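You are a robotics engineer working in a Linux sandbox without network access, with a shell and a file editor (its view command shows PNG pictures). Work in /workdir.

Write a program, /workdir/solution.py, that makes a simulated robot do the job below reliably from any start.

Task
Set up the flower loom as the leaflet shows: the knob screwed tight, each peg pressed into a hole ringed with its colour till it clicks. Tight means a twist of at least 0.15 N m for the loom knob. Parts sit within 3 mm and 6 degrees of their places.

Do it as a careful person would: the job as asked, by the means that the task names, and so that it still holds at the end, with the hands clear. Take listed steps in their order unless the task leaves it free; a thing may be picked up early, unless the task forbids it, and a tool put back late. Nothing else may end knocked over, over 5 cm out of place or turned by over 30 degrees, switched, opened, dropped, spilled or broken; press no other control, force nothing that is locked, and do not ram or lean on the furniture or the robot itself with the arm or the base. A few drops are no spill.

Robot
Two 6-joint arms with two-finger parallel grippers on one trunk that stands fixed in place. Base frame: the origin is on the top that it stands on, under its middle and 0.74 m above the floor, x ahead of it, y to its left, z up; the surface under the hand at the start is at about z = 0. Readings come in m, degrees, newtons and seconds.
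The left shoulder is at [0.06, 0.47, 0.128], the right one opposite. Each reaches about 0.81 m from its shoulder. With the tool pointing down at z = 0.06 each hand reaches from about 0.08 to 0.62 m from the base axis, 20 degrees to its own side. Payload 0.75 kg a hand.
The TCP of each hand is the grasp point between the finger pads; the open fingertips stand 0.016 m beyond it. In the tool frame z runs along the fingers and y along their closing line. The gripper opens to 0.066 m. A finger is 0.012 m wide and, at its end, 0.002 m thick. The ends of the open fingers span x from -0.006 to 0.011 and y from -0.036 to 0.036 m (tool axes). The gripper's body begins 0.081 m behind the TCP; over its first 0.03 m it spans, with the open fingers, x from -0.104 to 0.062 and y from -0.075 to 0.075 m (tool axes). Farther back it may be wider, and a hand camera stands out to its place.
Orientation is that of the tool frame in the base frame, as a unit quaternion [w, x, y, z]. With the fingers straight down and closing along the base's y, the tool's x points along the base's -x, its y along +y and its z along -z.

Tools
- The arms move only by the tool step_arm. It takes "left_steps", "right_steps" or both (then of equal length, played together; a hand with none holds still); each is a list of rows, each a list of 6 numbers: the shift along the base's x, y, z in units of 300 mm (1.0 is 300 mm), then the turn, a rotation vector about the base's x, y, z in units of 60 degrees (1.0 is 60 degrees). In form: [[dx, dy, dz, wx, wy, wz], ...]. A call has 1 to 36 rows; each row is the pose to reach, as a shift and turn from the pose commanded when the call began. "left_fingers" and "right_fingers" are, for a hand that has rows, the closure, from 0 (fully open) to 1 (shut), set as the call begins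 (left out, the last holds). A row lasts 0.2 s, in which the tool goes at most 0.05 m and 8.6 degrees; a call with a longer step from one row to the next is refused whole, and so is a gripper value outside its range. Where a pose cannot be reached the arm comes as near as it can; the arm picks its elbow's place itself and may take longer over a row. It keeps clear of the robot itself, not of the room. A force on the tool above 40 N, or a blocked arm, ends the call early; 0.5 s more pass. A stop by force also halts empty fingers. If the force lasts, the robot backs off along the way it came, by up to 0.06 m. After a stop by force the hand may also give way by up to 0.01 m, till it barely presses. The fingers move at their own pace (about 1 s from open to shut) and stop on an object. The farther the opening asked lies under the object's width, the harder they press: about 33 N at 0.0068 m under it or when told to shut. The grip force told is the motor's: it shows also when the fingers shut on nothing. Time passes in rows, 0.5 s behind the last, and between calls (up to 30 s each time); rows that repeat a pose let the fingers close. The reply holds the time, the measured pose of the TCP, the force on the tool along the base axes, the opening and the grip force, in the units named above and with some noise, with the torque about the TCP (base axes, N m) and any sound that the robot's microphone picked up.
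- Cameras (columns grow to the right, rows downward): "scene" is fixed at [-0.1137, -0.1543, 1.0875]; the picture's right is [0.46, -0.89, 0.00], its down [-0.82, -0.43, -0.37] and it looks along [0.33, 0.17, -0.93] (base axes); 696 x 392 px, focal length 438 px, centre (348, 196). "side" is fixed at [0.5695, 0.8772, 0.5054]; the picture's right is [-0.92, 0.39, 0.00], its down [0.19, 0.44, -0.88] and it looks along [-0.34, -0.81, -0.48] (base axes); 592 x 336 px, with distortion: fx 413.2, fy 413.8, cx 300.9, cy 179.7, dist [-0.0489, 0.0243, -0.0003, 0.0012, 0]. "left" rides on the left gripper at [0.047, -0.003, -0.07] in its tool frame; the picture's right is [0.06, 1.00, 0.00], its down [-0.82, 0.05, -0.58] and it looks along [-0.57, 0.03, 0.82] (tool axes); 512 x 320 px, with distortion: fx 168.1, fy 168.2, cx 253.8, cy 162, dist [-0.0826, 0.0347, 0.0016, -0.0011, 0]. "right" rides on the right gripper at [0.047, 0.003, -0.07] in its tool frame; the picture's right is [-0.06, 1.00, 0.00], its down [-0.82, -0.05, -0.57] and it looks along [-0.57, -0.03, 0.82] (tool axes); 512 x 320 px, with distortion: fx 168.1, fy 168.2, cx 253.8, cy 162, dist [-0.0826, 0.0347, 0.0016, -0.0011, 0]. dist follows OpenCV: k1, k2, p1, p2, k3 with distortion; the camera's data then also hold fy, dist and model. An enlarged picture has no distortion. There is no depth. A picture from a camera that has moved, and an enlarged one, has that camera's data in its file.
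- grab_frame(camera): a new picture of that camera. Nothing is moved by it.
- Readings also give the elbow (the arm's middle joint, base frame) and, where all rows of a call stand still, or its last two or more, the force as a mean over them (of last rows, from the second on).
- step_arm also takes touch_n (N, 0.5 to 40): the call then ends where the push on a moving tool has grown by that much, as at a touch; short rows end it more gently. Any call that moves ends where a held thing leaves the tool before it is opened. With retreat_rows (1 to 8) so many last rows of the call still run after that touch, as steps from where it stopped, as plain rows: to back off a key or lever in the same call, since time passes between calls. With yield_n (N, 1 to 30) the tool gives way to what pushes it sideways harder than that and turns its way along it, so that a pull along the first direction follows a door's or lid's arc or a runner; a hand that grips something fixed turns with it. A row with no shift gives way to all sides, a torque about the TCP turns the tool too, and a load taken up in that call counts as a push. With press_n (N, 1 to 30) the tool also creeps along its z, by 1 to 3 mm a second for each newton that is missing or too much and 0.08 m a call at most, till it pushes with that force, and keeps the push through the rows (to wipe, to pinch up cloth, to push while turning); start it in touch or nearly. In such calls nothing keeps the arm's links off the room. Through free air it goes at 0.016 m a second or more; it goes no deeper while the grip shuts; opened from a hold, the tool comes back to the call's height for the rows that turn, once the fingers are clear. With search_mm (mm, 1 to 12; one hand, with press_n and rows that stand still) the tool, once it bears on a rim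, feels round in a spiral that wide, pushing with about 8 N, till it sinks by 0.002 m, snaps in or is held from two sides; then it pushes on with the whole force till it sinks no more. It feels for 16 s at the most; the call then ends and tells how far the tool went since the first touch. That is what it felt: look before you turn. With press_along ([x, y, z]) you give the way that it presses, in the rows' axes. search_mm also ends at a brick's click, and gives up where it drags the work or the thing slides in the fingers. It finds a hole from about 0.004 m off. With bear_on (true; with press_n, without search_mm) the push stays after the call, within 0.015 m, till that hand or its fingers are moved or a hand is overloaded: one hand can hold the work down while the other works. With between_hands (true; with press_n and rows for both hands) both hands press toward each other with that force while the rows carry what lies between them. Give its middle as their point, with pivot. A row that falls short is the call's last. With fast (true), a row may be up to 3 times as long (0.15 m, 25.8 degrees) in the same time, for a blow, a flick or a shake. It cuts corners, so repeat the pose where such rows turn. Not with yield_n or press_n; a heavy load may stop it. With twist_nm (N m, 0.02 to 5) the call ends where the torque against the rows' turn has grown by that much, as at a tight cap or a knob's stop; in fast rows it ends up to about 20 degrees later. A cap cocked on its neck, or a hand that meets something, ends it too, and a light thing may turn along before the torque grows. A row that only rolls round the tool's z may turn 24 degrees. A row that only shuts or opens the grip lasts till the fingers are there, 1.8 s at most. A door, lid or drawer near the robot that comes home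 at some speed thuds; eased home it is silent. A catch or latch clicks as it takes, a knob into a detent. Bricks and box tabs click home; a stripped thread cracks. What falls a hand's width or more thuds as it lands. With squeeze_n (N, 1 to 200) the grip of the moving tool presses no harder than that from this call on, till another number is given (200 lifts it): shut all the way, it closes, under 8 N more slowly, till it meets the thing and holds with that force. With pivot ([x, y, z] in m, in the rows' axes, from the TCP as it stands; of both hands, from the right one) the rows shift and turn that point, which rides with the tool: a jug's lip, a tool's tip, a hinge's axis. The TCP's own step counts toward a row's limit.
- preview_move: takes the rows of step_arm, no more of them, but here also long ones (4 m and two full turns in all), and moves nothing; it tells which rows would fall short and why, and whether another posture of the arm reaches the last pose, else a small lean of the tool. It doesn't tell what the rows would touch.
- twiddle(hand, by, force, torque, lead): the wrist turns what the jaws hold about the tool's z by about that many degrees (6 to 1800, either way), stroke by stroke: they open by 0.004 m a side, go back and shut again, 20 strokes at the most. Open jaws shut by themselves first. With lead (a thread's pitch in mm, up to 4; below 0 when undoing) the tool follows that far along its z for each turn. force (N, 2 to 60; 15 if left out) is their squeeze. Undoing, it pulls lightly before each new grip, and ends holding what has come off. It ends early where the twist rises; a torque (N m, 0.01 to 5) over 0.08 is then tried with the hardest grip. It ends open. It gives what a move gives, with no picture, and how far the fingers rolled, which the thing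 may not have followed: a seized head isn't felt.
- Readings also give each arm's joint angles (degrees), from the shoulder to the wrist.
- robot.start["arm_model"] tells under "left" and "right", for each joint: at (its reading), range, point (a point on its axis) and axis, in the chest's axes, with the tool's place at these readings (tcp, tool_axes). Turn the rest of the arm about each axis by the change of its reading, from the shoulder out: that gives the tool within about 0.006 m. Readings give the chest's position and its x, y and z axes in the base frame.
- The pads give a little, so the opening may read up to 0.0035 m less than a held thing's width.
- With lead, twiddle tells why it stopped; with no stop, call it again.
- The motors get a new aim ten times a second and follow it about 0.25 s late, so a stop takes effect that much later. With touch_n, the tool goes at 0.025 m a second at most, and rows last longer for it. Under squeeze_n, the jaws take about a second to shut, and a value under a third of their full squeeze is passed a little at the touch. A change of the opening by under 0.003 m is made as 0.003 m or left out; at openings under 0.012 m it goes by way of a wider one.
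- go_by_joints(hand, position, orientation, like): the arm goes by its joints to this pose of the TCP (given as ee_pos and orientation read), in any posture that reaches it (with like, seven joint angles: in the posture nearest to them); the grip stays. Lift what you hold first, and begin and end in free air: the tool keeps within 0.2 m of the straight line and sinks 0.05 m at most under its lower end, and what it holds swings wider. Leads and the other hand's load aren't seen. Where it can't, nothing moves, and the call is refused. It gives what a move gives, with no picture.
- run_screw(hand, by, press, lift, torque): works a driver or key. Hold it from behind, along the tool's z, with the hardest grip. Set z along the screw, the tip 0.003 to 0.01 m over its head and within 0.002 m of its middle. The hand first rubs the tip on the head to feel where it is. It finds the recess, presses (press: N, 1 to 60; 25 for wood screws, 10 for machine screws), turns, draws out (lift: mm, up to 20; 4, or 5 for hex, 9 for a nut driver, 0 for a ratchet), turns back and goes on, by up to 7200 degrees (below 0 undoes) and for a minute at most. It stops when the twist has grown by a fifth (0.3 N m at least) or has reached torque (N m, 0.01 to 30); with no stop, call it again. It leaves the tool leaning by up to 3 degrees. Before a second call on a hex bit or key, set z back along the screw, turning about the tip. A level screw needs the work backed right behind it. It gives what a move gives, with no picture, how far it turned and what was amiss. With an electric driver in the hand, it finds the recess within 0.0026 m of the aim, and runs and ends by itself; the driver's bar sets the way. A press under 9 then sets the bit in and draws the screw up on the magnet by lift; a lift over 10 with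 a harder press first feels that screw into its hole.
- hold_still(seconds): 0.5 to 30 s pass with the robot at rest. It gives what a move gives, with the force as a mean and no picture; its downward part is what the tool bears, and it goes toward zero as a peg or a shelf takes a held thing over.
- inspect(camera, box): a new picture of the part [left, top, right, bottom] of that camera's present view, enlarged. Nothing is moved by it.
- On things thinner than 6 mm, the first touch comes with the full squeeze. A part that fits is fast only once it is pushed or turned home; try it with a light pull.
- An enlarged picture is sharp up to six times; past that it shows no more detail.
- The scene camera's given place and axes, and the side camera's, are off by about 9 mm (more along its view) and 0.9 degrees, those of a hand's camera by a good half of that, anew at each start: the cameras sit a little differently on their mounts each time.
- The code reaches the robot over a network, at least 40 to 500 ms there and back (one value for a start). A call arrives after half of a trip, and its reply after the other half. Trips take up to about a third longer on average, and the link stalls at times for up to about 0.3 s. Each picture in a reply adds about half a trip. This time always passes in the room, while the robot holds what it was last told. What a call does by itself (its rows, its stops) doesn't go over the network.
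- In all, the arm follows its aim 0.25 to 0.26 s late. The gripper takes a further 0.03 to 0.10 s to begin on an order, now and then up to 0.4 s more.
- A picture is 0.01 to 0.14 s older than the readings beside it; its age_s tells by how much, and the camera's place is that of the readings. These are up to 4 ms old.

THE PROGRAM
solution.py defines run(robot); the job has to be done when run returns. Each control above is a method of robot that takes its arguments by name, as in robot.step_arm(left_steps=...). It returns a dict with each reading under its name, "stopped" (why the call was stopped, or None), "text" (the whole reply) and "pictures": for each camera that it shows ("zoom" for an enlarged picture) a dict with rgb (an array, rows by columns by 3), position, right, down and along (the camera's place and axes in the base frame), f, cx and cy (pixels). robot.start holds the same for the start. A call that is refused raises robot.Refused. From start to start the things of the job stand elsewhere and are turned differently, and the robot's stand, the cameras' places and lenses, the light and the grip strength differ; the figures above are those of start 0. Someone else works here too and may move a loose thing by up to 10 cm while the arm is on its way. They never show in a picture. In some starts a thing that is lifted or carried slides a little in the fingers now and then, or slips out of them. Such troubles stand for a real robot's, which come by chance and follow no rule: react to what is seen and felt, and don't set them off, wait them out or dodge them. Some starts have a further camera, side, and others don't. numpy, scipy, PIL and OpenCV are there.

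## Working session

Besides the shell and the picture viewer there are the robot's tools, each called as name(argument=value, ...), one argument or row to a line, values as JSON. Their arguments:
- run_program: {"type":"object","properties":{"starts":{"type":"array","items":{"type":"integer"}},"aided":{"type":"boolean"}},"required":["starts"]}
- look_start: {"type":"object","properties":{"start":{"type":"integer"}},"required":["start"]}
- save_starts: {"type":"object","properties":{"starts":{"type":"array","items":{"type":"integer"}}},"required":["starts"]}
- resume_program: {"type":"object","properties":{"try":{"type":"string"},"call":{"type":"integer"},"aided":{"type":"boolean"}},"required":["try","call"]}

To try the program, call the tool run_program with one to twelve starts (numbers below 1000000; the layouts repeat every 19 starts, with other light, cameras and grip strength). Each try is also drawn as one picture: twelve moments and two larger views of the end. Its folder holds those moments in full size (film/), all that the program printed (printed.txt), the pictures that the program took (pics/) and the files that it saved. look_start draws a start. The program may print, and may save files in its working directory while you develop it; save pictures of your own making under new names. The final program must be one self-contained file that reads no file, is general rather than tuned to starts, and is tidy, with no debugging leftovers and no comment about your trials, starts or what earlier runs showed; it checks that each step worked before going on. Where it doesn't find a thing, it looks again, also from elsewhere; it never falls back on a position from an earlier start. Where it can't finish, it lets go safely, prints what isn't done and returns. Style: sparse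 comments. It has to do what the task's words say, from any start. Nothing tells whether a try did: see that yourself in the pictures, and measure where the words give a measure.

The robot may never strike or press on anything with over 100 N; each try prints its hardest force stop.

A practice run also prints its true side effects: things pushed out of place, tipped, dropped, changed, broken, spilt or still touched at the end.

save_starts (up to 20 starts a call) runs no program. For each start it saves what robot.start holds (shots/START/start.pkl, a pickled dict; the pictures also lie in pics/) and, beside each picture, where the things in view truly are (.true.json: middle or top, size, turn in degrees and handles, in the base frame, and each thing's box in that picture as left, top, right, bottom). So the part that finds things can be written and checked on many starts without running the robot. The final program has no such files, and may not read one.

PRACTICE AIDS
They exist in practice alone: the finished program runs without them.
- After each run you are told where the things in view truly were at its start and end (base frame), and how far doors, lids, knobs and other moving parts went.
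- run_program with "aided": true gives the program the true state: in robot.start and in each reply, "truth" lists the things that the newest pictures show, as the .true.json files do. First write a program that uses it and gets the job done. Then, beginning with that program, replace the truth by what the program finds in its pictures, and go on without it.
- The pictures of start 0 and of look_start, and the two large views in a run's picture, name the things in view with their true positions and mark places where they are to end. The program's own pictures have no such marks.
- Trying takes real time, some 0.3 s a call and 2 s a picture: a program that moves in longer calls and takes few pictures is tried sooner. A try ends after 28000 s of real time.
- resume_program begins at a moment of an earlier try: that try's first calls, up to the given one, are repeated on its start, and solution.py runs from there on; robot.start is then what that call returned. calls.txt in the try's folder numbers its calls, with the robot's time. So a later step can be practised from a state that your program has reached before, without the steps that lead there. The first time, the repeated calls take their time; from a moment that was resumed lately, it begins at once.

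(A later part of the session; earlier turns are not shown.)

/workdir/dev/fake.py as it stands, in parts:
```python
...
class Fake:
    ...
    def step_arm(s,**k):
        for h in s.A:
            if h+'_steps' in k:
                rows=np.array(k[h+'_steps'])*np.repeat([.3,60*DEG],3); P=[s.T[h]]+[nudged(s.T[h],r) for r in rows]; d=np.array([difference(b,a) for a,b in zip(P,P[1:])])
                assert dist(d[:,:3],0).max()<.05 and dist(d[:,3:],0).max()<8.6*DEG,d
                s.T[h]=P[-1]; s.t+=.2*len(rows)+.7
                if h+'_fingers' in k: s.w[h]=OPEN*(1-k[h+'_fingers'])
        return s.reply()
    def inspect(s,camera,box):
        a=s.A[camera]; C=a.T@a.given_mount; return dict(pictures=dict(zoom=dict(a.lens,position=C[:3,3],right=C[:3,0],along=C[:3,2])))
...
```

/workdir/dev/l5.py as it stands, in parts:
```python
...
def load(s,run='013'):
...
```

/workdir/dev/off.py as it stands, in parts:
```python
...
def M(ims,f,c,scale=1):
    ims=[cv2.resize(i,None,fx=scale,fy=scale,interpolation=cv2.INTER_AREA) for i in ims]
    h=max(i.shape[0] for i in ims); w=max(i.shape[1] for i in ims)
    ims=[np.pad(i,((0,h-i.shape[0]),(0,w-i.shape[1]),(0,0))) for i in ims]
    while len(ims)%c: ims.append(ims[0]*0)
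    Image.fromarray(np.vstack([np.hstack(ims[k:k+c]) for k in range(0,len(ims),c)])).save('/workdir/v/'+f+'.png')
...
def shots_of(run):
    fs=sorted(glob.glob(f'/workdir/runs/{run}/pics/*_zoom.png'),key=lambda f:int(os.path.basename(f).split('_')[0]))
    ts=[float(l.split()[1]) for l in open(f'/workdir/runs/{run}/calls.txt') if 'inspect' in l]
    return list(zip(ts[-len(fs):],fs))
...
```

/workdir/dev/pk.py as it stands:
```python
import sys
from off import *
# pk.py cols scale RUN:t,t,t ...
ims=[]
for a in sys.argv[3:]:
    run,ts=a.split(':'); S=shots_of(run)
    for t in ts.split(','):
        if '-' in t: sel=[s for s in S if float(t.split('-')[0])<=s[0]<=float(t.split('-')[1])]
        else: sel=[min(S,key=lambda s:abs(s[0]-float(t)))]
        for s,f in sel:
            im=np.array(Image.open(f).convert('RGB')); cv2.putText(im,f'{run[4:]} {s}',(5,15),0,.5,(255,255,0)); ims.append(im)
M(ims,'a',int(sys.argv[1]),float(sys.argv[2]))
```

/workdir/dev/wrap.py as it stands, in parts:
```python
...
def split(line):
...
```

View /workdir/v/a.png

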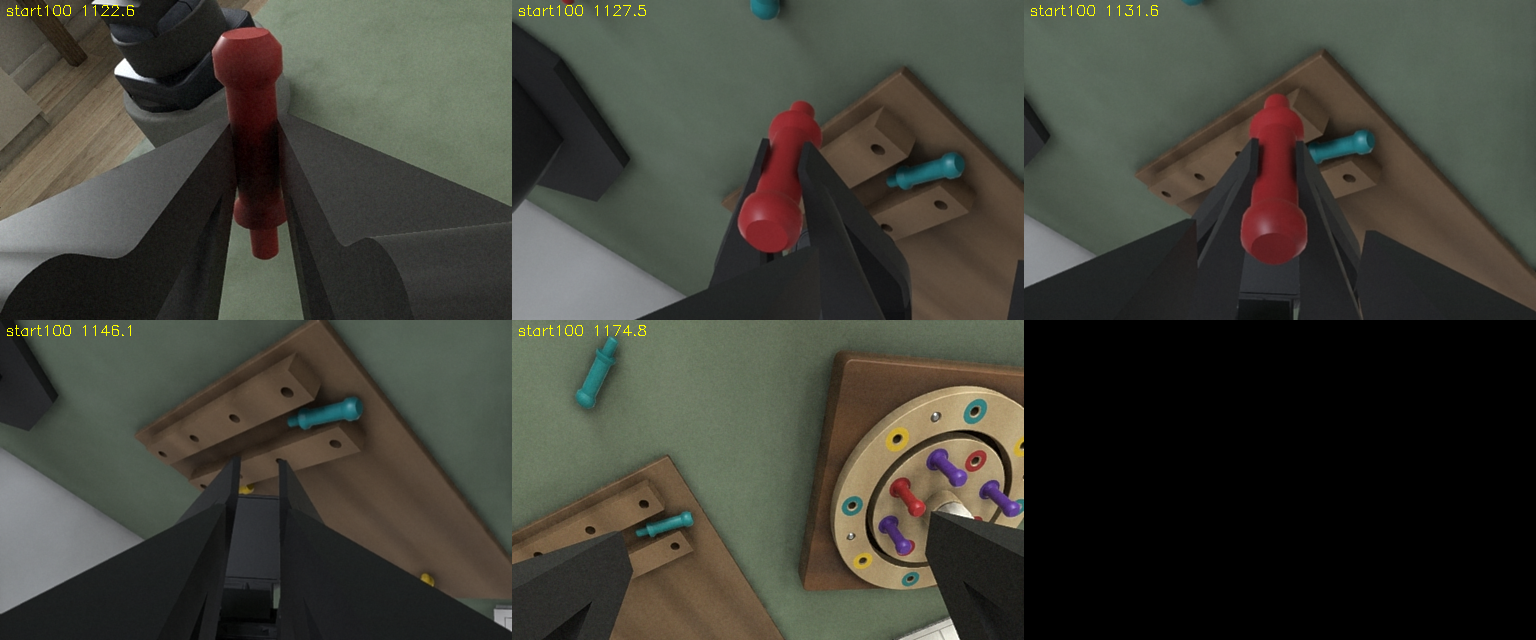

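```bash
cd /workdir/dev && python3 - <<'E'
from off import *
for t,f in shots_of('067_start100'):
    if 1100<t<1200:
        d=json.load(open(f[:-4]+'.json')); print(t,f.split('/')[-1],{k:(np.round(v,3).tolist() if isinstance(v,(list,float)) else v) for k,v in d.items() if k in('position','along','right','camera','f')})
E
sed -n 325,392p ../src/j_pegs.py; cat ../src/e_room.py; ls ../runs/067_start100/film
```

```text
1100.3 552_zoom.png {'position': [0.273, -0.244, 0.152], 'right': [-0.801, 0.507, 0.318], 'along': [0.108, 0.645, -0.756], 'f': 331.2}
1107.7 554_zoom.png {'position': [0.22, -0.108, 0.113], 'right': [0.816, 0.552, -0.173], 'along': [0.33, -0.69, -0.644], 'f': 527.6}
1122.6 561_zoom.png {'position': [0.229, -0.134, 0.191], 'right': [0.736, 0.59, -0.332], 'along': [-0.577, 0.289, -0.764], 'f': 472.6}
1127.5 564_zoom.png {'position': [0.146, 0.024, 0.21], 'right': [0.74, 0.606, -0.294], 'along': [0.491, -0.784, -0.38], 'f': 627.2}
1131.6 567_zoom.png {'position': [0.13, -0.011, 0.197], 'right': [0.744, 0.607, -0.28], 'along': [0.511, -0.787, -0.346], 'f': 533.9}
1146.1 573_zoom.png {'position': [0.141, -0.036, 0.191], 'right': [0.721, 0.616, -0.318], 'along': [0.528, -0.785, -0.325], 'f': 451.6}
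1174.8 586_zoom.png {'position': [0.102, -0.108, 0.329], 'right': [0.327, 0.924, 0.196], 'along': [0.717, -0.108, -0.689], 'f': 434.7}
1178.4 588_zoom.png {'position': [0.205, -0.144, 0.328], 'right': [0.297, 0.934, 0.196], 'along': [0.168, 0.151, -0.974], 'f': 400.6}
1183.5 590_zoom.png {'position': [0.098, -0.154, 0.393], 'right': [-0.418, 0.906, 0.061], 'along': [0.659, 0.349, -0.666], 'f': 248.0}
1186.9 592_zoom.png {'position': [0.224, -0.168, 0.39], 'right': [-0.417, 0.849, 0.325], 'along': [0.174, 0.426, -0.888], 'f': 235.4}
1193.5 595_zoom.png {'position': [0.179, 0.364, 0.163], 'right': [0.839, 0.434, -0.328], 'along': [0.022, -0.629, -0.777], 'f': 333.0}
1197.3 597_zoom.png {'position': [0.073, 0.309, 0.165], 'right': [0.822, 0.427, 0.376], 'along': [0.553, -0.44, -0.708], 'f': 329.0}
                return
            arm.line(shifted(arm.T, UP * .014), .06, rest=0)
        raise Failed('a peg does not go into its hole')

    def unseat(self, hole):
        """Takes a peg for loose again, unless a closer look finds it standing in its hole."""
        peg = self.seated.pop(hole)
        self.pegs.append(peg)
        self.study_pegs(self.by_reach(peg.middle)[0], peg.middle)
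        raise Failed(f'a {peg.colour} peg does not seem to be in its hole')

    def check_peg(self, hole, views):
        peg = self.seated[hole]
        points = apply(peg.T, np.vstack([polar(2.5 * MM, np.arange(4) * np.pi / 2, s * MM) for s in (2, 6, 12)]))
        shares = [(view.sample(view.score(peg.colour), view.project(points)) > 1).mean()
                  for view in views if view.clear(points[0])]
        note('check', hole[0].name, hole[1], np.array(shares) * 100)
        if max(shares, default=1) < .4:
            self.unseat(hole)

    def press_home(self, hole):
        """Presses a peg that has not clicked yet with the shut fingertips."""
        peg, touches = self.seated[hole], [head_touch(lean) for lean in LEANS]
        arm = self.by_reach(peg.middle)[0]
        _, yaw, k = self.plan_hole(arm, [hole], touches)
        over = lambda height: shifted(self.peg_seat(hole, yaw), UP * height) @ touches[k]
        self.move(arm, over(.05), opening=OPEN, rest=3)
        view = arm.look(peg.middle, .06)
        self.follow_loom(view, .8)
        self.check_peg(hole, [view])
        arm.glide(over(.025), opening=0)
        arm.line_up(over(.012), -UP, MM)
        arm.heard, peg.presses = '', peg.presses + 1
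        arm.line(over(MM), .03)
        for force in (5, 10, 15, 19, 23)[:2 + peg.presses]:
            clicked = arm.press(over(MM), force)
            felt = (arm.T - over(0))[2, 3] > -5 * MM
            if clicked or not felt:
                break
        arm.line(shifted(arm.T, UP * .04))
        arm.fingers(24 * MM)
        peg.clicked = arm.clicked
        if not (peg.clicked or felt):
            self.unseat(hole)

    def fit_peg(self, colour):
        """Puts in one peg of that colour; one that lies awkwardly, or in its way, is only laid down elsewhere."""
        loose = [peg for peg in self.pegs if peg.colour == colour]
        if not loose:
            raise Lost(f'no loose {colour} peg was found')
        peg = min(loose, key=lambda peg: (peg.visits, -peg.middle[2]))
        arm, place = self.by_reach(peg.middle)[0], peg.middle
        peg.visits += 1
        found = [peg for peg in self.study_pegs(arm, place) if peg.colour == colour]
        if not found:
            return self.study_pegs(arm, place, .13)
        peg = min(found, key=lambda peg: dist(peg.middle, place))
        grasp = self.plan_peg(arm, peg)
        if grasp.room < .5:
            beside = [other for other in self.pegs if other is not peg and between(peg.balls(), other.balls()) < 12 * MM]
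            grasp = max([grasp] + [self.plan_peg(arm, other) for other in beside], key=lambda grasp: grasp.room)
        self.take_peg(arm, grasp)
        if grasp.peg.colour == colour and grasp.kind in ('head', 'shaft'):
            self.seat_peg(arm if grasp.kind == 'head' else self.pass_peg(arm))
        else:
            self.lay_peg_down(arm)


# ---------------------------------------------------------------- obstacles and paths

class Block:
    """A box, or with `bore` a tube along z, given by its middle and half sizes."""

    def __init__(self, T, half, bore=None):
        self.back, self.half, self.bore = inv(T), np.array(half), bore
        self.middle, self.size = T[:3, 3], dist(half, 0)

    def gaps(self, points):
        d = np.abs(apply(self.back, points))
        if self.bore is None:
            d -= self.half
        else:
            out = np.hypot(d[:, 0], d[:, 1])
            d = np.c_[np.maximum(out - self.half[0], self.bore - out if self.bore else -1), d[:, 2] - self.half[1]]
        return dist(np.maximum(d, 0), 0) + np.minimum(d.max(1), 0)


def tube(T, radius, low, high, bore=0.):
    return Block(T @ flat(0, 0, (low + high) / 2, 0), (radius, (high - low) / 2), bore)


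def box(T, low, high):
    return Block(T @ pose(p=np.add(low, high) / 2), np.subtract(high, low) / 2)


def base_blocks(T):
    dowels = [tube(T @ pose(p=p), 3 * MM, 0, 38 * MM) for p in polar(75 * MM, np.radians([22.5, 112.5, 202.5, 292.5]))]
    stud = [tube(T, 11 * MM, 0, 40 * MM), tube(T, 4 * MM, 0, STUD_TOP)]
    return [box(T, (-PLATE, -PLATE, 0), (PLATE, PLATE, PLATE_TOP))] + stud + dowels


def tray_blocks(T):
    bars = [box(T, np.array([x - 11, -83, 0]) * MM, np.array([x + 11, 83, 18]) * MM) for x in (-22, 22)]
    return [box(T, np.array([-41, -105, -10]) * MM, np.array([249, 105, 6]) * MM)] + bars


def clearances(balls, blocks):
    middle = balls[:, :3].mean(0)
    reach = (dist(balls[:, :3], middle) + balls[:, 3]).max() + .04
    return np.array([(b.gaps(balls[:, :3]) - balls[:, 3]).min() if dist(b.middle, middle) < reach + b.size else .04
                     for b in blocks])


def clearance(balls, blocks):
    return clearances(balls, blocks).min(initial=.04)


def thinned(balls):
    return balls[(balls[:, 3] > 5 * MM) | (np.arange(len(balls)) % 7 == 0)]


def between(a, b):
    return (cdist(a[:, :3], b[:, :3]) - a[:, 3:] - b[:, 3]).min()


def route(arm, q, blocks, other):
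    """Postures that lead clear of everything from where the arm is to q, or None."""
    start, other = arm.goal, thinned(other.balls(other.q))

    def room(postures):
        balls = np.vstack([thinned(arm.balls(p)) for p in postures])
        return np.r_[clearances(balls, blocks), between(balls, other) - 5 * MM]

    ends = room([start, q])
    margins = np.minimum(.02, np.minimum(.8 * ends, ends) - MM)

    def free(a, b):
        n = int(np.abs(b - a)[:5].sum() / (3 * DEG) + abs(b - a)[5] / (8 * DEG)) + 2
        return all((room(part) >= margins).all() for part in np.array_split(np.linspace(a, b, n + 1)[1:], max(1, n // 6)))

    def raised(p, height):
        T = arm.fk(p)
        out = T[:3, 3] - arm.shoulder
        inward = -unit(out * [1, 1, 0]) * np.clip(dist(out[:2], 0) - .42, 0, .1) * height / .1
        return arm.ik(shifted(T, UP * height + inward), margin=2 * DEG)

    def detours():
        for a, b in ((0, 0), (.05, 0), (0, .05), (.05, .05), (.11, .11)):
            yield [raised(start, a)] * (a > 0) + [raised(q, b)] * (b > 0)
        rng = np.random.default_rng(0)
        for k in range(250):
            middle = start + (q - start) * rng.uniform(.2, .8)
            middle += rng.normal(size=6) * [12, 12, 12, 10, 10, 25] * DEG * (1 + k / 100)
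            middle = arm.ik(shifted(arm.fk(middle), UP * .05))
            yield [raised(start, .04)] * (k % 2) + [middle] + [raised(q, .04)] * (k // 2 % 2)

    for vias in detours():
        path = [start, *vias, q]
        if all(p is not None for p in vias) and all(map(free, path, path[1:])):
            return path[1:]
    return None
00_0s.png
01_47s.png
02_126s.png
03_235s.png
04_360s.png
05_561s.png
06_868s.png
07_1070s.png
08_1319s.png
09_1626s.png
10_2116s.png
11_2597s.png
```

```bash
cd /workdir/dev && python3 - <<'E'
from off import *
ims=[]
for n in (567,573):
    im=np.array(Image.open(f'/workdir/runs/067_start100/pics/{n}_zoom.png').convert('RGB'))
    ims.append((255*(im/255.)**.5).astype(np.uint8))
M(ims,'a',2,1.8)
E
ls /workdir/runs/067_start100/pics | sed -n 265,300p | tr '\n' ' '; cat dbg.py
```

```text
217_zoom.json 217_zoom.png 228_zoom.json 228_zoom.png 233_zoom.json 233_zoom.png 241_zoom.json 241_zoom.png 250_zoom.json 250_zoom.png 258_zoom.json 258_zoom.png 267_zoom.json 267_zoom.png 275_zoom.json 275_zoom.png 282_zoom.json 282_zoom.png 290_zoom.json 290_zoom.png 296_zoom.json 296_zoom.png 304_zoom.json 304_zoom.png 311_zoom.json 311_zoom.png 323_zoom.json 323_zoom.png 325_zoom.json 325_zoom.png 327_zoom.json 327_zoom.png 329_zoom.json 329_zoom.png 331_zoom.json 331_zoom.png import pickle, time, os, json
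from PIL import Image
np.set_printoptions(suppress=True, linewidth=200, precision=1)
_LOG = None
def log(*a):
    global _LOG
    if _LOG is None: _LOG = open('log.txt', 'w')
    print(*a, file=_LOG, flush=True)
def dump(name, obj):
    pickle.dump(obj, open(name + '.pkl', 'wb'))
def vdump(v):
    return dict(rgb=v.rgb, f=v.f, cx=v.centre[0], cy=v.centre[1], T=v.T, q=v.q, arm=v.arm.name if v.arm else None, hidden=v.hidden)
_R = None
def note(*a):
    log('%6.1f' % (_R.t if _R else 0), *[np.round(x, 2) if isinstance(x, (float, np.floating)) else x for x in a])
class Tap:
    def __init__(s, robot):
        global _R
        s.r, s.t, s.n, s.start, s.Refused = robot, 0, 0, robot.start, robot.Refused; _R = s
    def __getattr__(s, k):
        def f(**kw):
            out = getattr(s.r, k)(**kw); s.n += 1; s.t = out.get('t', s.t)
            if out.get('stopped'): note('STOPPED', k, out['stopped'])
            return out
        return f
_CL = ('Arm', 'View', 'Thing', 'Bench', 'Fitter', 'Pegger', 'Job')
def _blank(c): return object.__new__(c)
def save(J, name):
    r = J.robot
    for o in [J] + J.arms: o.robot = None
    class P(pickle.Pickler):
        def persistent_id(s, o):
            if isinstance(o, (Wheel, Solid)): return 'part:' + o.name
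            if isinstance(o, type) and o.__name__ in _CL: return 'class:' + o.__name__
            if o is _blank: return 'class:_blank'
        def reducer_override(s, o):
            if type(o).__name__ in _CL:
                d = dict(o.__dict__)
                if '_scores' in d: d['_scores'] = None
                return _blank, (type(o),), d
            return NotImplemented
    with open(name + '.pkl', 'wb') as f: P(f).dump(J)
    for o in [J] + J.arms: o.robot = r
    note('saved', name, 'call', r.n if r else None)
def restore(path, robot):
    G = globals()
    class U(pickle.Unpickler):
        def persistent_load(s, k):
            t, n = k.split(':')
            return G[n.upper()] if t == 'part' else G.get('Job', G['Pegger']) if n in ('Bench', 'Fitter', 'Pegger') else G[n]
    J = U(open(path, 'rb')).load()
    for o in [J] + J.arms: o.robot = robot
    J.__dict__ = {**dict(decoys=[], setbacks=0, scene_camera=np.array([-.1137,-.1543,1.0875]), chance=np.random.default_rng(0)), **J.__dict__}
    for a in J.arms: a.__dict__.setdefault('gripping', False)
    for t in J.things():
        t.__dict__ = {**dict(visits=0, tried=[], presses=0, clicked=t in J.seated.values()), **t.__dict__}
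    return J

import traceback
def explain(e):
    note('FAILED', repr(e))
    if not isinstance(e, Failed): log(traceback.format_exc())
    _F.append(e)
    if STOP_AT_FAILURE or len(_F) >= MAX_FAILURES: raise SystemExit
def checkpoint(J, name):
    J.sightings = J.tips = None
    name = name + ('_%d' % _R.t if name == 'look round' or name in [n for n, *_ in J.steps()] else '')
    save(J, name.replace('press in ', '').replace(' peg ', '').replace('put on the ', '').replace(' ', '_'))
    if name == LAST: raise SystemExit
STOP_AT_FAILURE, LAST, MAX_FAILURES, _F = False, None, 8, []
_run = globals().get('run')
def run(robot):
    try: _run(Tap(robot))
    except SystemExit: pass
    import resource; u = resource.getrusage(resource.RUSAGE_SELF); note('END cpu', u.ru_utime, 'MB', u.ru_maxrss // 1024)
def resumed(path, last=None, stop=False):
    def run(robot):
        global LAST, STOP_AT_FAILURE
        LAST, STOP_AT_FAILURE = last, stop
        try: restore('/workdir/runs/' + path + '.pkl', Tap(robot)).work()
        except SystemExit: pass
    return run
```

View /workdir/v/a.png

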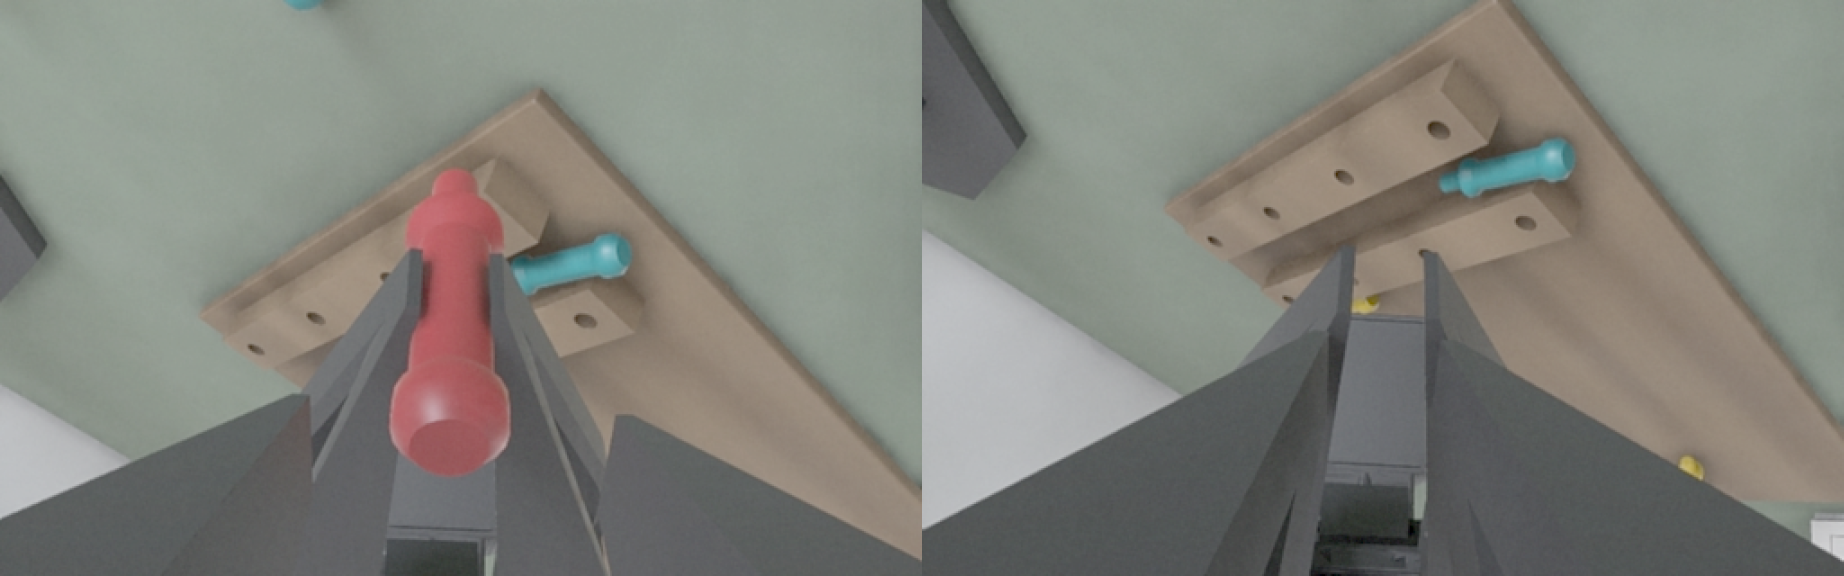

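```bash
cd /workdir && sed -n 1,116p src/j_pegs.py; cat > solution.py <<'E'
import numpy as np
def run(robot):
    z=[[0]*6]
    def show(tag,r): print(tag,r['t'],'L',r['left_gripper_width'],r['left_finger_force'],r['left_ft_force'],'R',r['right_gripper_width'],r['right_finger_force'],r['right_ft_force'],r.get('stopped'))
    show('start',robot.start)
    def look():
        for c in ('left','right'): robot.inspect(camera=c,box=[170,90,340,230])
    look()
    show('take',robot.step_arm(left_steps=z*3,left_fingers=1,squeeze_n=200)); look()
    show('open gently',robot.step_arm(right_steps=z*2,right_fingers=.6,squeeze_n=8)); look()
    show('shut',robot.step_arm(right_steps=z*2,right_fingers=1,squeeze_n=200))
    show('taker opens',robot.step_arm(left_steps=z*3,left_fingers=.6)); look()
E
```

```text
# ---------------------------------------------------------------- pegs

PIN, HEAD = 11 * MM, 4.5 * MM
LEANS = np.array([15, 25, 35, 43]) * DEG
Grasp = namedtuple('Grasp', 'worth room peg T opening kind')


def head_grasp(lean):
    """The hand, in the frame of a peg that it holds from behind by the head."""
    R = rot([0, -lean, 0])
    return pose(R, UP * HEAD - R @ PADS)


def head_touch(lean):
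    """The shut hand, in the frame of a peg on whose head it presses."""
    R = rot([0, -lean, 0])
    return pose(R, -R @ (CORNER - [1.5 * MM, 0, 0]))


def spun(T, x=(1, 0, 0)):
    """The same peg, with its frame's x towards that direction."""
    return pose(axes(x, T[:3, 2]), T[:3, 3])


def peg_grasps(P, lean):
    """Ways to take a peg, as (drawback, hand's pose, opening, gap to the peg, kind); the drawbacks count like mm of room."""
    axis, ways = P[:3, 2], []
    if abs(axis[2]) > .7:
        top, kind = (P, 'head') if axis[2] < 0 else (PEG.at(PEG.middle(P), -axis), 'any')
        for yaw, opening in itertools.product(np.arange(12) * np.pi / 6, (26, 19)):
            ways.append((0, spun(top, polar(1, yaw)) @ head_grasp(lean), opening, opening / 2 - 6, kind))
    if abs(axis[2]) < .85:
        down = axes(UP, axis)[:, 0] * -1
        for flip, roll, lean, s, depth, (opening, aside) in itertools.product(
                (1, -1), (0, 12, -12, 25, -25), (0, 15, -15, 30, -30), (25, 22.5, 16, 30), (4.5, 3),
                ((24, 0), (18, 0), (14, 0), (18, 2.5), (18, -2.5), (13, .7), (13, -.7))):
            R = axes(-axis * flip, rot(axis * roll * DEG) @ down)
            tip = apply(P, UP * s * MM) + R @ [0, aside * MM, depth * MM]
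            R = R @ rot([0, lean * DEG, 0])
            fit = flip > 0 and 22 < s < 26 and lean > -20
            drawback = abs(roll) / 25 + abs(lean) / 25 + abs(s - 25) / 8 + (4.5 - depth) / 2 + abs(aside) / 5
            drawback += lean < 0 if fit else 2.5
            ways.append((drawback, pose(R, tip - R @ TIP), opening, opening / 2 - abs(aside) - 4.4, 'shaft' if fit else 'any'))
        for flip, skew, lean, aside, (opening, ahead) in itertools.product(
                (1, -1), (0, 7, -7, 14, -14), (0, 15, -15, 28, -28), (0, 2, -2), ((60, 0), (54, 0), (58, 3), (58, -3))):
            R = axes(np.cross(axis * flip, down), down) @ rot(UP * skew * DEG)
            tip = PEG.middle(P) + R @ [aside * MM, ahead * MM, (4 - abs(lean) / 20) * MM]
            R = R @ rot([0, lean * DEG, 0])
            drawback = 3 + abs(lean) / 25 + abs(aside) / 4 + abs(skew) / 14
            ways.append((drawback, pose(R, tip - R @ TIP), opening, opening / 2 - abs(ahead) - 24, 'ends'))
    return ways


class Pegger(Fitter):
    def holes(self, colour):
        """The empty holes of a colour, as (wheel, number)."""
        return [(wheel, k) for wheel in self.wheels for k in np.flatnonzero(wheel.tints == colour)
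                if (wheel, k) not in self.seated]

    def peg_seat(self, hole, yaw=0.):
        wheel, k = hole
        return pose(rot(UP * yaw) @ DOWN, apply(self.wheels[wheel].T, wheel.holes[k]) + UP * (PEG.length - PIN))

    def plan_hole(self, arm, holes, grasps):
        """One of the holes, the peg's turn in it and the number of the first of the grasps that serves."""
        for hole in sorted(holes, key=lambda hole: dist(self.peg_seat(hole)[:2, 3], arm.shoulder[:2])):
            blocks = self.obstacles(self.seated.get(hole))
            facing = np.arctan2(*(self.peg_seat(hole)[:3, 3] - arm.shoulder)[1::-1])
            yaws = facing + np.radians([0, 20, -20, 40, -40, 70, -70])
            for margin, (k, G), yaw in itertools.product((9 * DEG, 3 * DEG), enumerate(grasps), yaws):
                T = self.peg_seat(hole, yaw) @ G
                reached = all(arm.ik(shifted(T, UP * h), margin) is not None for h in (0, .06))
                if reached and clearance(hand_at(T, 24 * MM), blocks) > 3 * MM:
                    return hole, yaw, k
        raise Failed(f'the {arm.name} hand cannot reach the hole')

    def lean_for(self, arm, colour):
        return LEANS[self.plan_hole(arm, self.holes(colour), [head_grasp(lean) for lean in LEANS])[2]]

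    def note_peg(self, peg):
        """Enters a peg as loose, or as standing in its hole."""
        for hole in self.holes(peg.colour):
            if dist(peg.middle, PEG.middle(self.peg_seat(hole))) < 7 * MM and peg.T[2, 2] < -.95:
                peg.T, self.seated[hole] = self.peg_seat(hole), peg
                return
        self.pegs.append(peg)

    def study_pegs(self, arm, place, radius=.06):
        """Looks at a place from two sides and takes the pegs there anew; returns those seen well."""
        views = self.views_round(arm, place, radius, 2, 24 * DEG, .1 + radius)
        self.trays = [fit_tray(T, views) for T in self.trays]
        levels = np.array([10, 26] + [48, 34] * bool(dist(place[:2], self.base[:2, 3]) < PLATE + radius)) * MM

        def inside(peg):
            away = dist(peg.middle[:2], place[:2])
            clear = all(view.clear(peg.middle, 14 * MM * view.scale(peg.middle)) and view.steepness(peg.middle) > .6
                        for view in views)
            return away < .02 or away < radius and clear

        old = sorted(filter(inside, self.pegs), key=lambda peg: dist(peg.middle, place))
        rest, new = [peg for peg in self.pegs if peg not in old], []
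        for colour in COLOURS:
            known = [peg for peg in old if peg.colour == colour]
            for T in find_pegs(self.peg_shots(views, colour, rest), (.02, .02, .01, 1, .4), [peg.T for peg in known], levels):
                peg = Thing(PEG, T, colour)
                peg.inherit(known)
                if inside(peg) or all(dist(other.middle, peg.middle) > .03 for other in rest if other.colour == colour):
                    new.append(peg)
        self.pegs = rest
        note('pegs', *[f'{p.colour} {p.middle * 1e3} {p.T[:3, 2] * 100}' for p in new], 'before', len(old))
        for peg in new:
            self.note_peg(peg)
        return [peg for peg in new if inside(peg) and peg in self.pegs]
```

resume_program(
  try="067_start100",
  call=514,
)

```text
start 100: the program ran to its end; ended at 1151 s after 12 calls; force stops 0; side effects: flower loom peg inner1 is still touched; picture: runs/068_start100/film.png
truly, at the start (base frame, m): loom base middle [0.341, -0.008, 0.035], turned 62.0 degrees; loom ring middle [0.41, 0.351, 0.013], turned -2.0 degrees; loom disc middle [0.375, -0.25, 0.021], turned 97.0 degrees; loom knob middle [0.416, -0.401, 0.014], turned -75.0 degrees; loom peg middle [0.155, -0.195, 0.006], turned 119.0 degrees; loom peg middle [0.249, 0.279, 0.024], turned -88.0 degrees; loom peg middle [0.115, 0.351, 0.006], turned 8.0 degrees; loom peg middle [0.479, -0.262, 0.012], turned -111.0 degrees; loom peg middle [0.27, 0.207, 0.006], turned 172.0 degrees; loom peg middle [0.303, -0.348, 0.012], turned 179.0 degrees; loom peg middle [0.267, -0.217, 0.012], turned -10.0 degrees; loom peg middle [0.267, 0.396, 0.012], turned -9.0 degrees; loom peg middle [0.159, 0.239, 0.006], turned -24.0 degrees; loom peg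 middle [0.242, -0.183, 0.01], turned -165.0 degrees; loom peg middle [0.291, 0.415, 0.012], turned -125.0 degrees; loom peg middle [0.092, -0.283, 0.006], turned -77.0 degrees
truly, at the end (base frame, m): loom base middle [0.341, -0.006, 0.035], turned 61.0 degrees; loom ring middle [0.341, -0.007, 0.035], turned -29.0 degrees; loom disc middle [0.342, -0.006, 0.043], turned 151.0 degrees; loom knob middle [0.341, -0.006, 0.068], turned 50.0 degrees; loom peg middle [0.155, -0.195, 0.006], turned 119.0 degrees; loom peg middle [0.249, 0.279, 0.024], turned -88.0 degrees; loom peg middle [0.115, 0.351, 0.006], turned 8.0 degrees; loom peg middle [0.48, -0.262, 0.012], turned -111.0 degrees; loom peg middle [0.27, 0.207, 0.006], turned 172.0 degrees; loom peg middle [0.303, -0.348, 0.012], turned 179.0 degrees; loom peg middle [0.267, -0.217, 0.012], turned -10.0 degrees; loom peg middle [0.267, 0.396, 0.012], turned -9.0 degrees; loom peg middle [0.384, -0.011, 0.055], turned 52.0 degrees; loom peg middle [0.174, -0.098, 0.127], turned -116.0 degrees; loom peg middle [0.337, -0.049, 0.055], turned 72.0 degrees; loom peg middle [0.092, -0.283, 0.006], turned -77.0 degrees
start 1135.5 L 0.0263 0.1 [-1.9, 11.0, -0.1] R 0.0076 32.8 [3.0, 3.1, -2.5] None
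take 1138.5 L 0.0116 33.7 [-2.3, 8.8, 0.0] R 0.0073 33.2 [3.1, 3.3, -4.0] None
open gently 1145.6 L 0.0149 33.3 [-1.8, 7.8, 0.6] R 0.0107 0.0 [0.1, -0.8, -2.7] None
shut 1148.0 L 0.0113 32.8 [-0.8, 6.7, 0.2] R 0.007 22.6 [-0.3, 0.2, -1.2] None
taker opens 1149.6 L 0.0263 0.1 [-1.8, 7.5, -0.5] R 0.0074 23.6 [-0.2, 0.2, 0.0] None
```

```bash
cd /workdir && cp dev/final_v2.py solution.py && ls runs/068_start100/pics && cd dev && python3 - <<'E'
from off import *
F=sorted(glob.glob('/workdir/runs/068_start100/pics/*zoom.png'),key=lambda f:int(f.split('/')[-1].split('_')[0]))[-8:]
ims=[(255*(np.array(Image.open(f).convert('RGB'))/255.)**.5).astype(np.uint8) for f in F]
M(ims[0::2]+ims[1::2],'a',4,1.2)
E
```

```text
571_zoom.json
571_zoom.png
572_zoom.json
572_zoom.png
574_zoom.json
574_zoom.png
575_zoom.json
575_zoom.png
577_zoom.json
577_zoom.png
578_zoom.json
578_zoom.png
581_zoom.json
581_zoom.png
582_zoom.json
582_zoom.png
```

View /workdir/v/a.png

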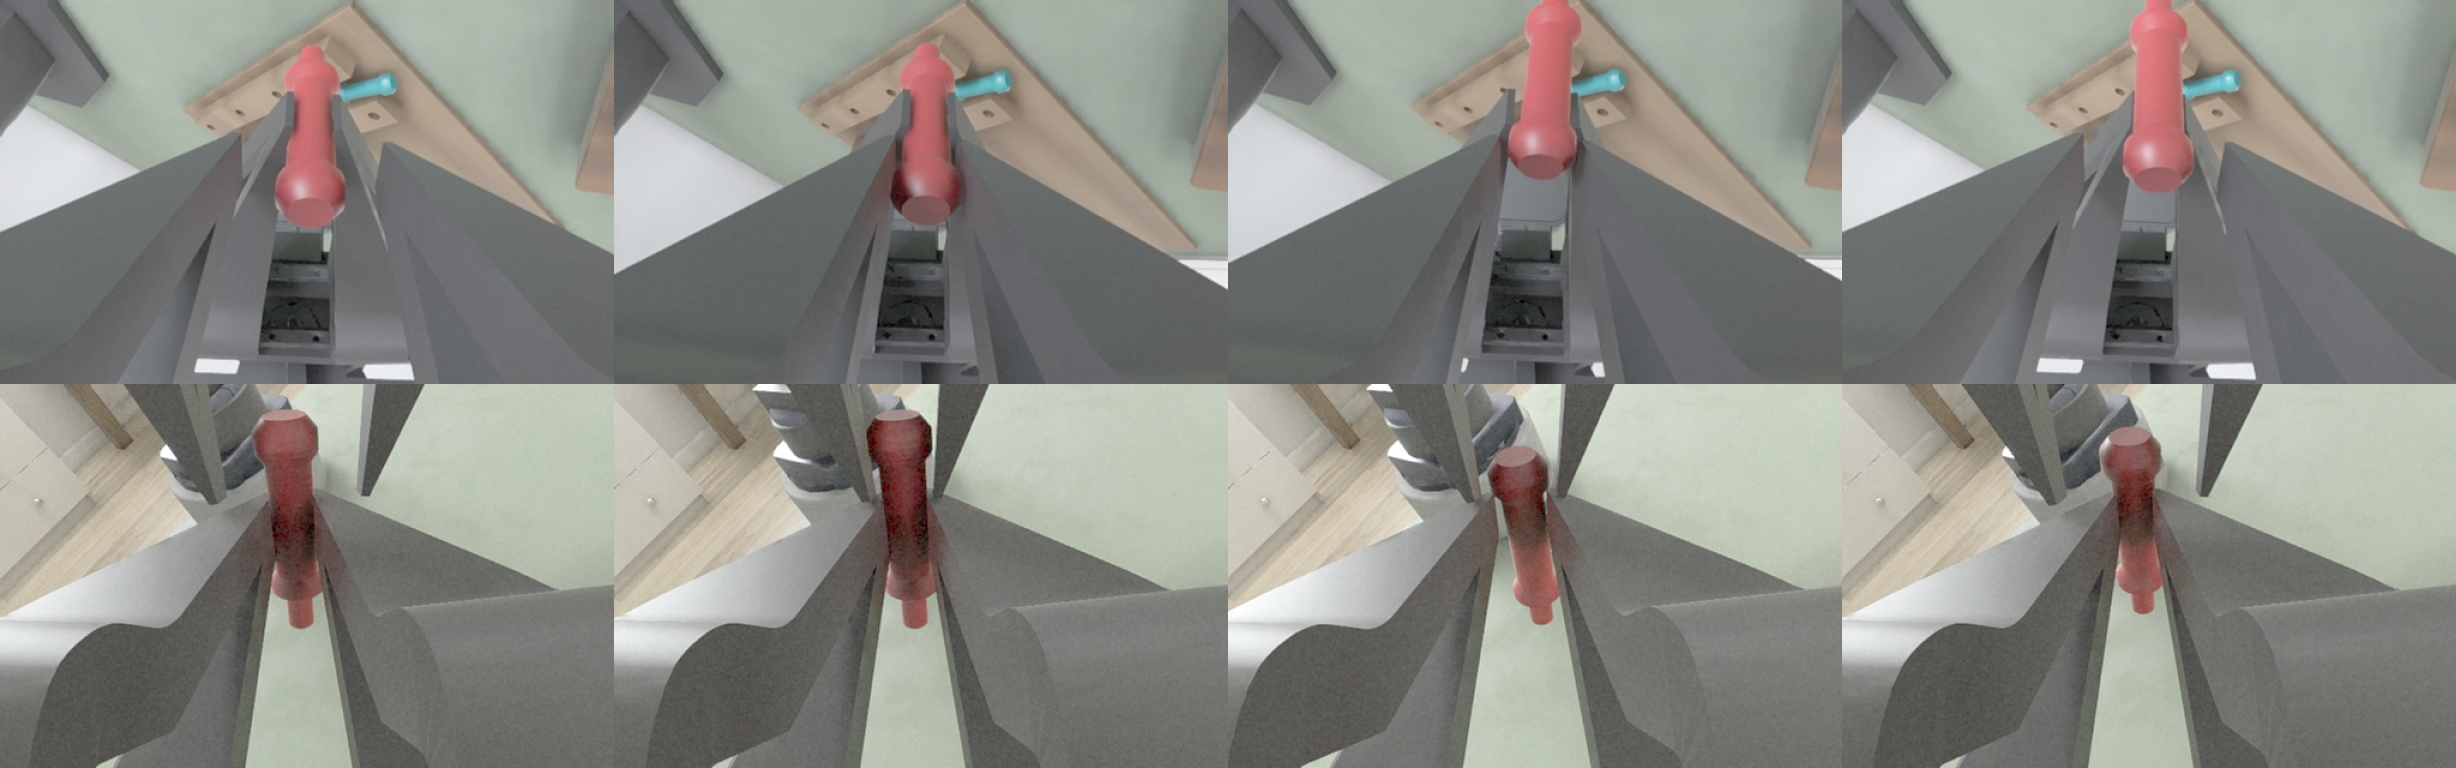

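```bash
cd /workdir && for r in 066_start99 067_start106; do n=$(grep -n go_by runs/$r/calls.txt | sed -n 3p | cut -d: -f1); sed -n "$((n-12)),$((n+2))p" runs/$r/calls.txt | tr '\n' ';'; echo; done; sed -n 141,212p src/j_pegs.py
```

```text
321 760.3 s step_arm;322 760.7 s inspect;323 763.0 s step_arm;324 764.8 s step_arm;325 767.6 s step_arm;326 769.1 s step_arm;327 771.4 s step_arm;328 773.0 s step_arm;329 774.8 s step_arm;330 776.1 s step_arm;331 778.5 s step_arm;332 780.8 s step_arm;333 781.9 s go_by_joints;334 785.7 s step_arm;335 790.7 s step_arm;
536 1060.4 s inspect;537 1066.6 s step_arm;538 1066.7 s inspect;539 1068.5 s step_arm;540 1070.1 s step_arm;541 1072.2 s step_arm;542 1073.4 s step_arm;543 1074.7 s step_arm;544 1076.7 s step_arm;545 1078.0 s step_arm;546 1080.0 s step_arm;547 1083.4 s step_arm;548 1084.2 s go_by_joints;549 1089.6 s step_arm;550 1092.6 s step_arm;
    def plan_peg(self, arm, peg):
        """The grasp with the most room for the fingers, other than those tried; loose pegs nearby give way a little."""
        close = lambda blocks: [block for block in blocks if block.gaps(peg.middle[None])[0] < .2]
        grounds, stands = close(self.grounds()), close(self.stands())
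        floors = [block for block in grounds if block.half[0] > .09]
        loose = close(block for other in self.pegs if other is not peg for block in other.blocks())
        firm = close(self.room() + [block for thing in self.things() if thing not in self.pegs for block in thing.blocks()])
        firm += [block for block in grounds if block not in floors]
        skin = apply(peg.T, np.vstack([polar(r, np.arange(12) * np.pi / 6, s) for s, r in PEG.outline]))
        lift = np.clip(min(block.gaps(skin).min() for block in grounds), -3 * MM, 3 * MM)
        floors = [Block(shifted(inv(block.back), UP * lift), block.half + [2 * MM, 2 * MM, 0]) for block in floors]
        lean = self.lean_for(arm, peg.colour) if abs(peg.T[2, 2]) > .7 and self.holes(peg.colour) else 0
        ways = [(drawback + 2.5 * sum(dist(difference(G, T)[3:], 0) < 20 * DEG for T in peg.tried), G, *way)
                for drawback, G, *way in peg_grasps(peg.T, lean)]
        best = Grasp(-20, -20, peg, None, 0, '')
        for drawback, G, opening, gap, kind in sorted(ways, key=lambda way: way[0] - min(way[3], 4)):
            if min(gap, 4) - drawback <= best.worth:
                break
            balls = hand_at(G, opening * MM)
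            hard, soft, floor, berth = (clearance(balls, blocks) / MM for blocks in (firm, loose, floors, stands))
            room = min(gap, 4, hard, 3 * hard - 3, soft + 1, 3 * floor + 3, berth - 6)
            poses = (G, backed(G, .045), shifted(G, UP * .05))
            if room - drawback > best.worth and all(arm.ik(T, 4 * DEG) is not None for T in poses):
                best = Grasp(room - drawback, room, peg, G, opening * MM, kind)
                debug = np.array([gap, hard, soft, floor, berth])  #dev
        note('plan', peg.colour, best.kind, best.opening * 1e3, best.worth, *([debug, 'tool z', best.T[:3, 2] * 100] if best.kind else []))
        return best

    def take_by_ends(self, arm, peg):
        """Turns the fingers into line with the peg first, lest its pin wedge between a finger and the rack."""
        T = arm.fk(arm.goal)
        skew = wrap(np.arctan2(*peg.T[1::-1, 2]) - np.arctan2(*T[1::-1, 1]), np.pi)
        note('skew', skew / DEG)
        if abs(skew) > 3 * DEG:
            arm.line(nudged(T, np.r_[0, 0, 0, UP * np.clip(skew, -6 * DEG, 6 * DEG)]), .03)
        try:
            self.take(arm, peg, (45.5, 49), squeeze=14)
        except Failed:
            arm.fingers(min(arm.width + 12 * MM, OPEN), squeeze_n=200)
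            arm.line(shifted(arm.T, UP * 8 * MM), .03)
            arm.fingers(OPEN)
            raise

    def take_peg(self, arm, grasp):
        peg, opening, kind = grasp.peg, grasp.opening, grasp.kind
        if not kind:
            raise Failed(f'a {peg.colour} peg is out of reach')
        peg.tried.append(grasp.T)
        self.move(arm, backed(grasp.T, .04), opening=opening, rest=3)
        T = self.trace_peg(peg, peg.T, [arm.look(peg.middle, .035)], (4 * MM, 4 * MM, .15 * MM, .1, .02))
        note('hover', (PEG.middle(T) - peg.middle) * 1e3, T[:3, 2] * 100)
        G, peg.T = T @ inv(peg.T) @ grasp.T, T
        self.reach(arm, peg, G, opening, 14 * MM, 1.3 * MM if opening > 20 * MM else .9 * MM)
        if kind == 'ends':
            self.take_by_ends(arm, peg)
        else:
            self.take(arm, peg, (3 if kind == 'any' else 5, 13))
        arm.line(shifted(arm.T, (-peg.T[:3, 2] if kind == 'head' else UP) * .04), .06)
        self.check_hold(arm)

    def lay_peg_down(self, arm):
        axis = arm.grip[:3, 2]
        arm.held.visits, arm.held.tried = 0, []
        slope = lambda lean: abs((rot([0, lean, 0]) @ axis)[2]) + abs(lean) / 20
        self.lay_down(arm, min(np.arange(-40, 41, 2) * DEG, key=slope))

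    def meetings(self, giver, lean):
        """Poses of the peg in which it can pass from hand to hand, the best first."""
        taker, key = self.other(giver), (giver.name, lean)
        if key not in self.known_meetings:
            options = []
            for x, y, z, yaw, dip, spin in itertools.product((.18, .26, .34), (.02, .1, .18), (.13, .17), range(0, 141, 20),
```

```bash
cd /workdir/dev && python3 pk.py 4 1 066_start99:750-761,788-812 067_start106:1055-1067,1088-1108
```

```text
(no output)
```

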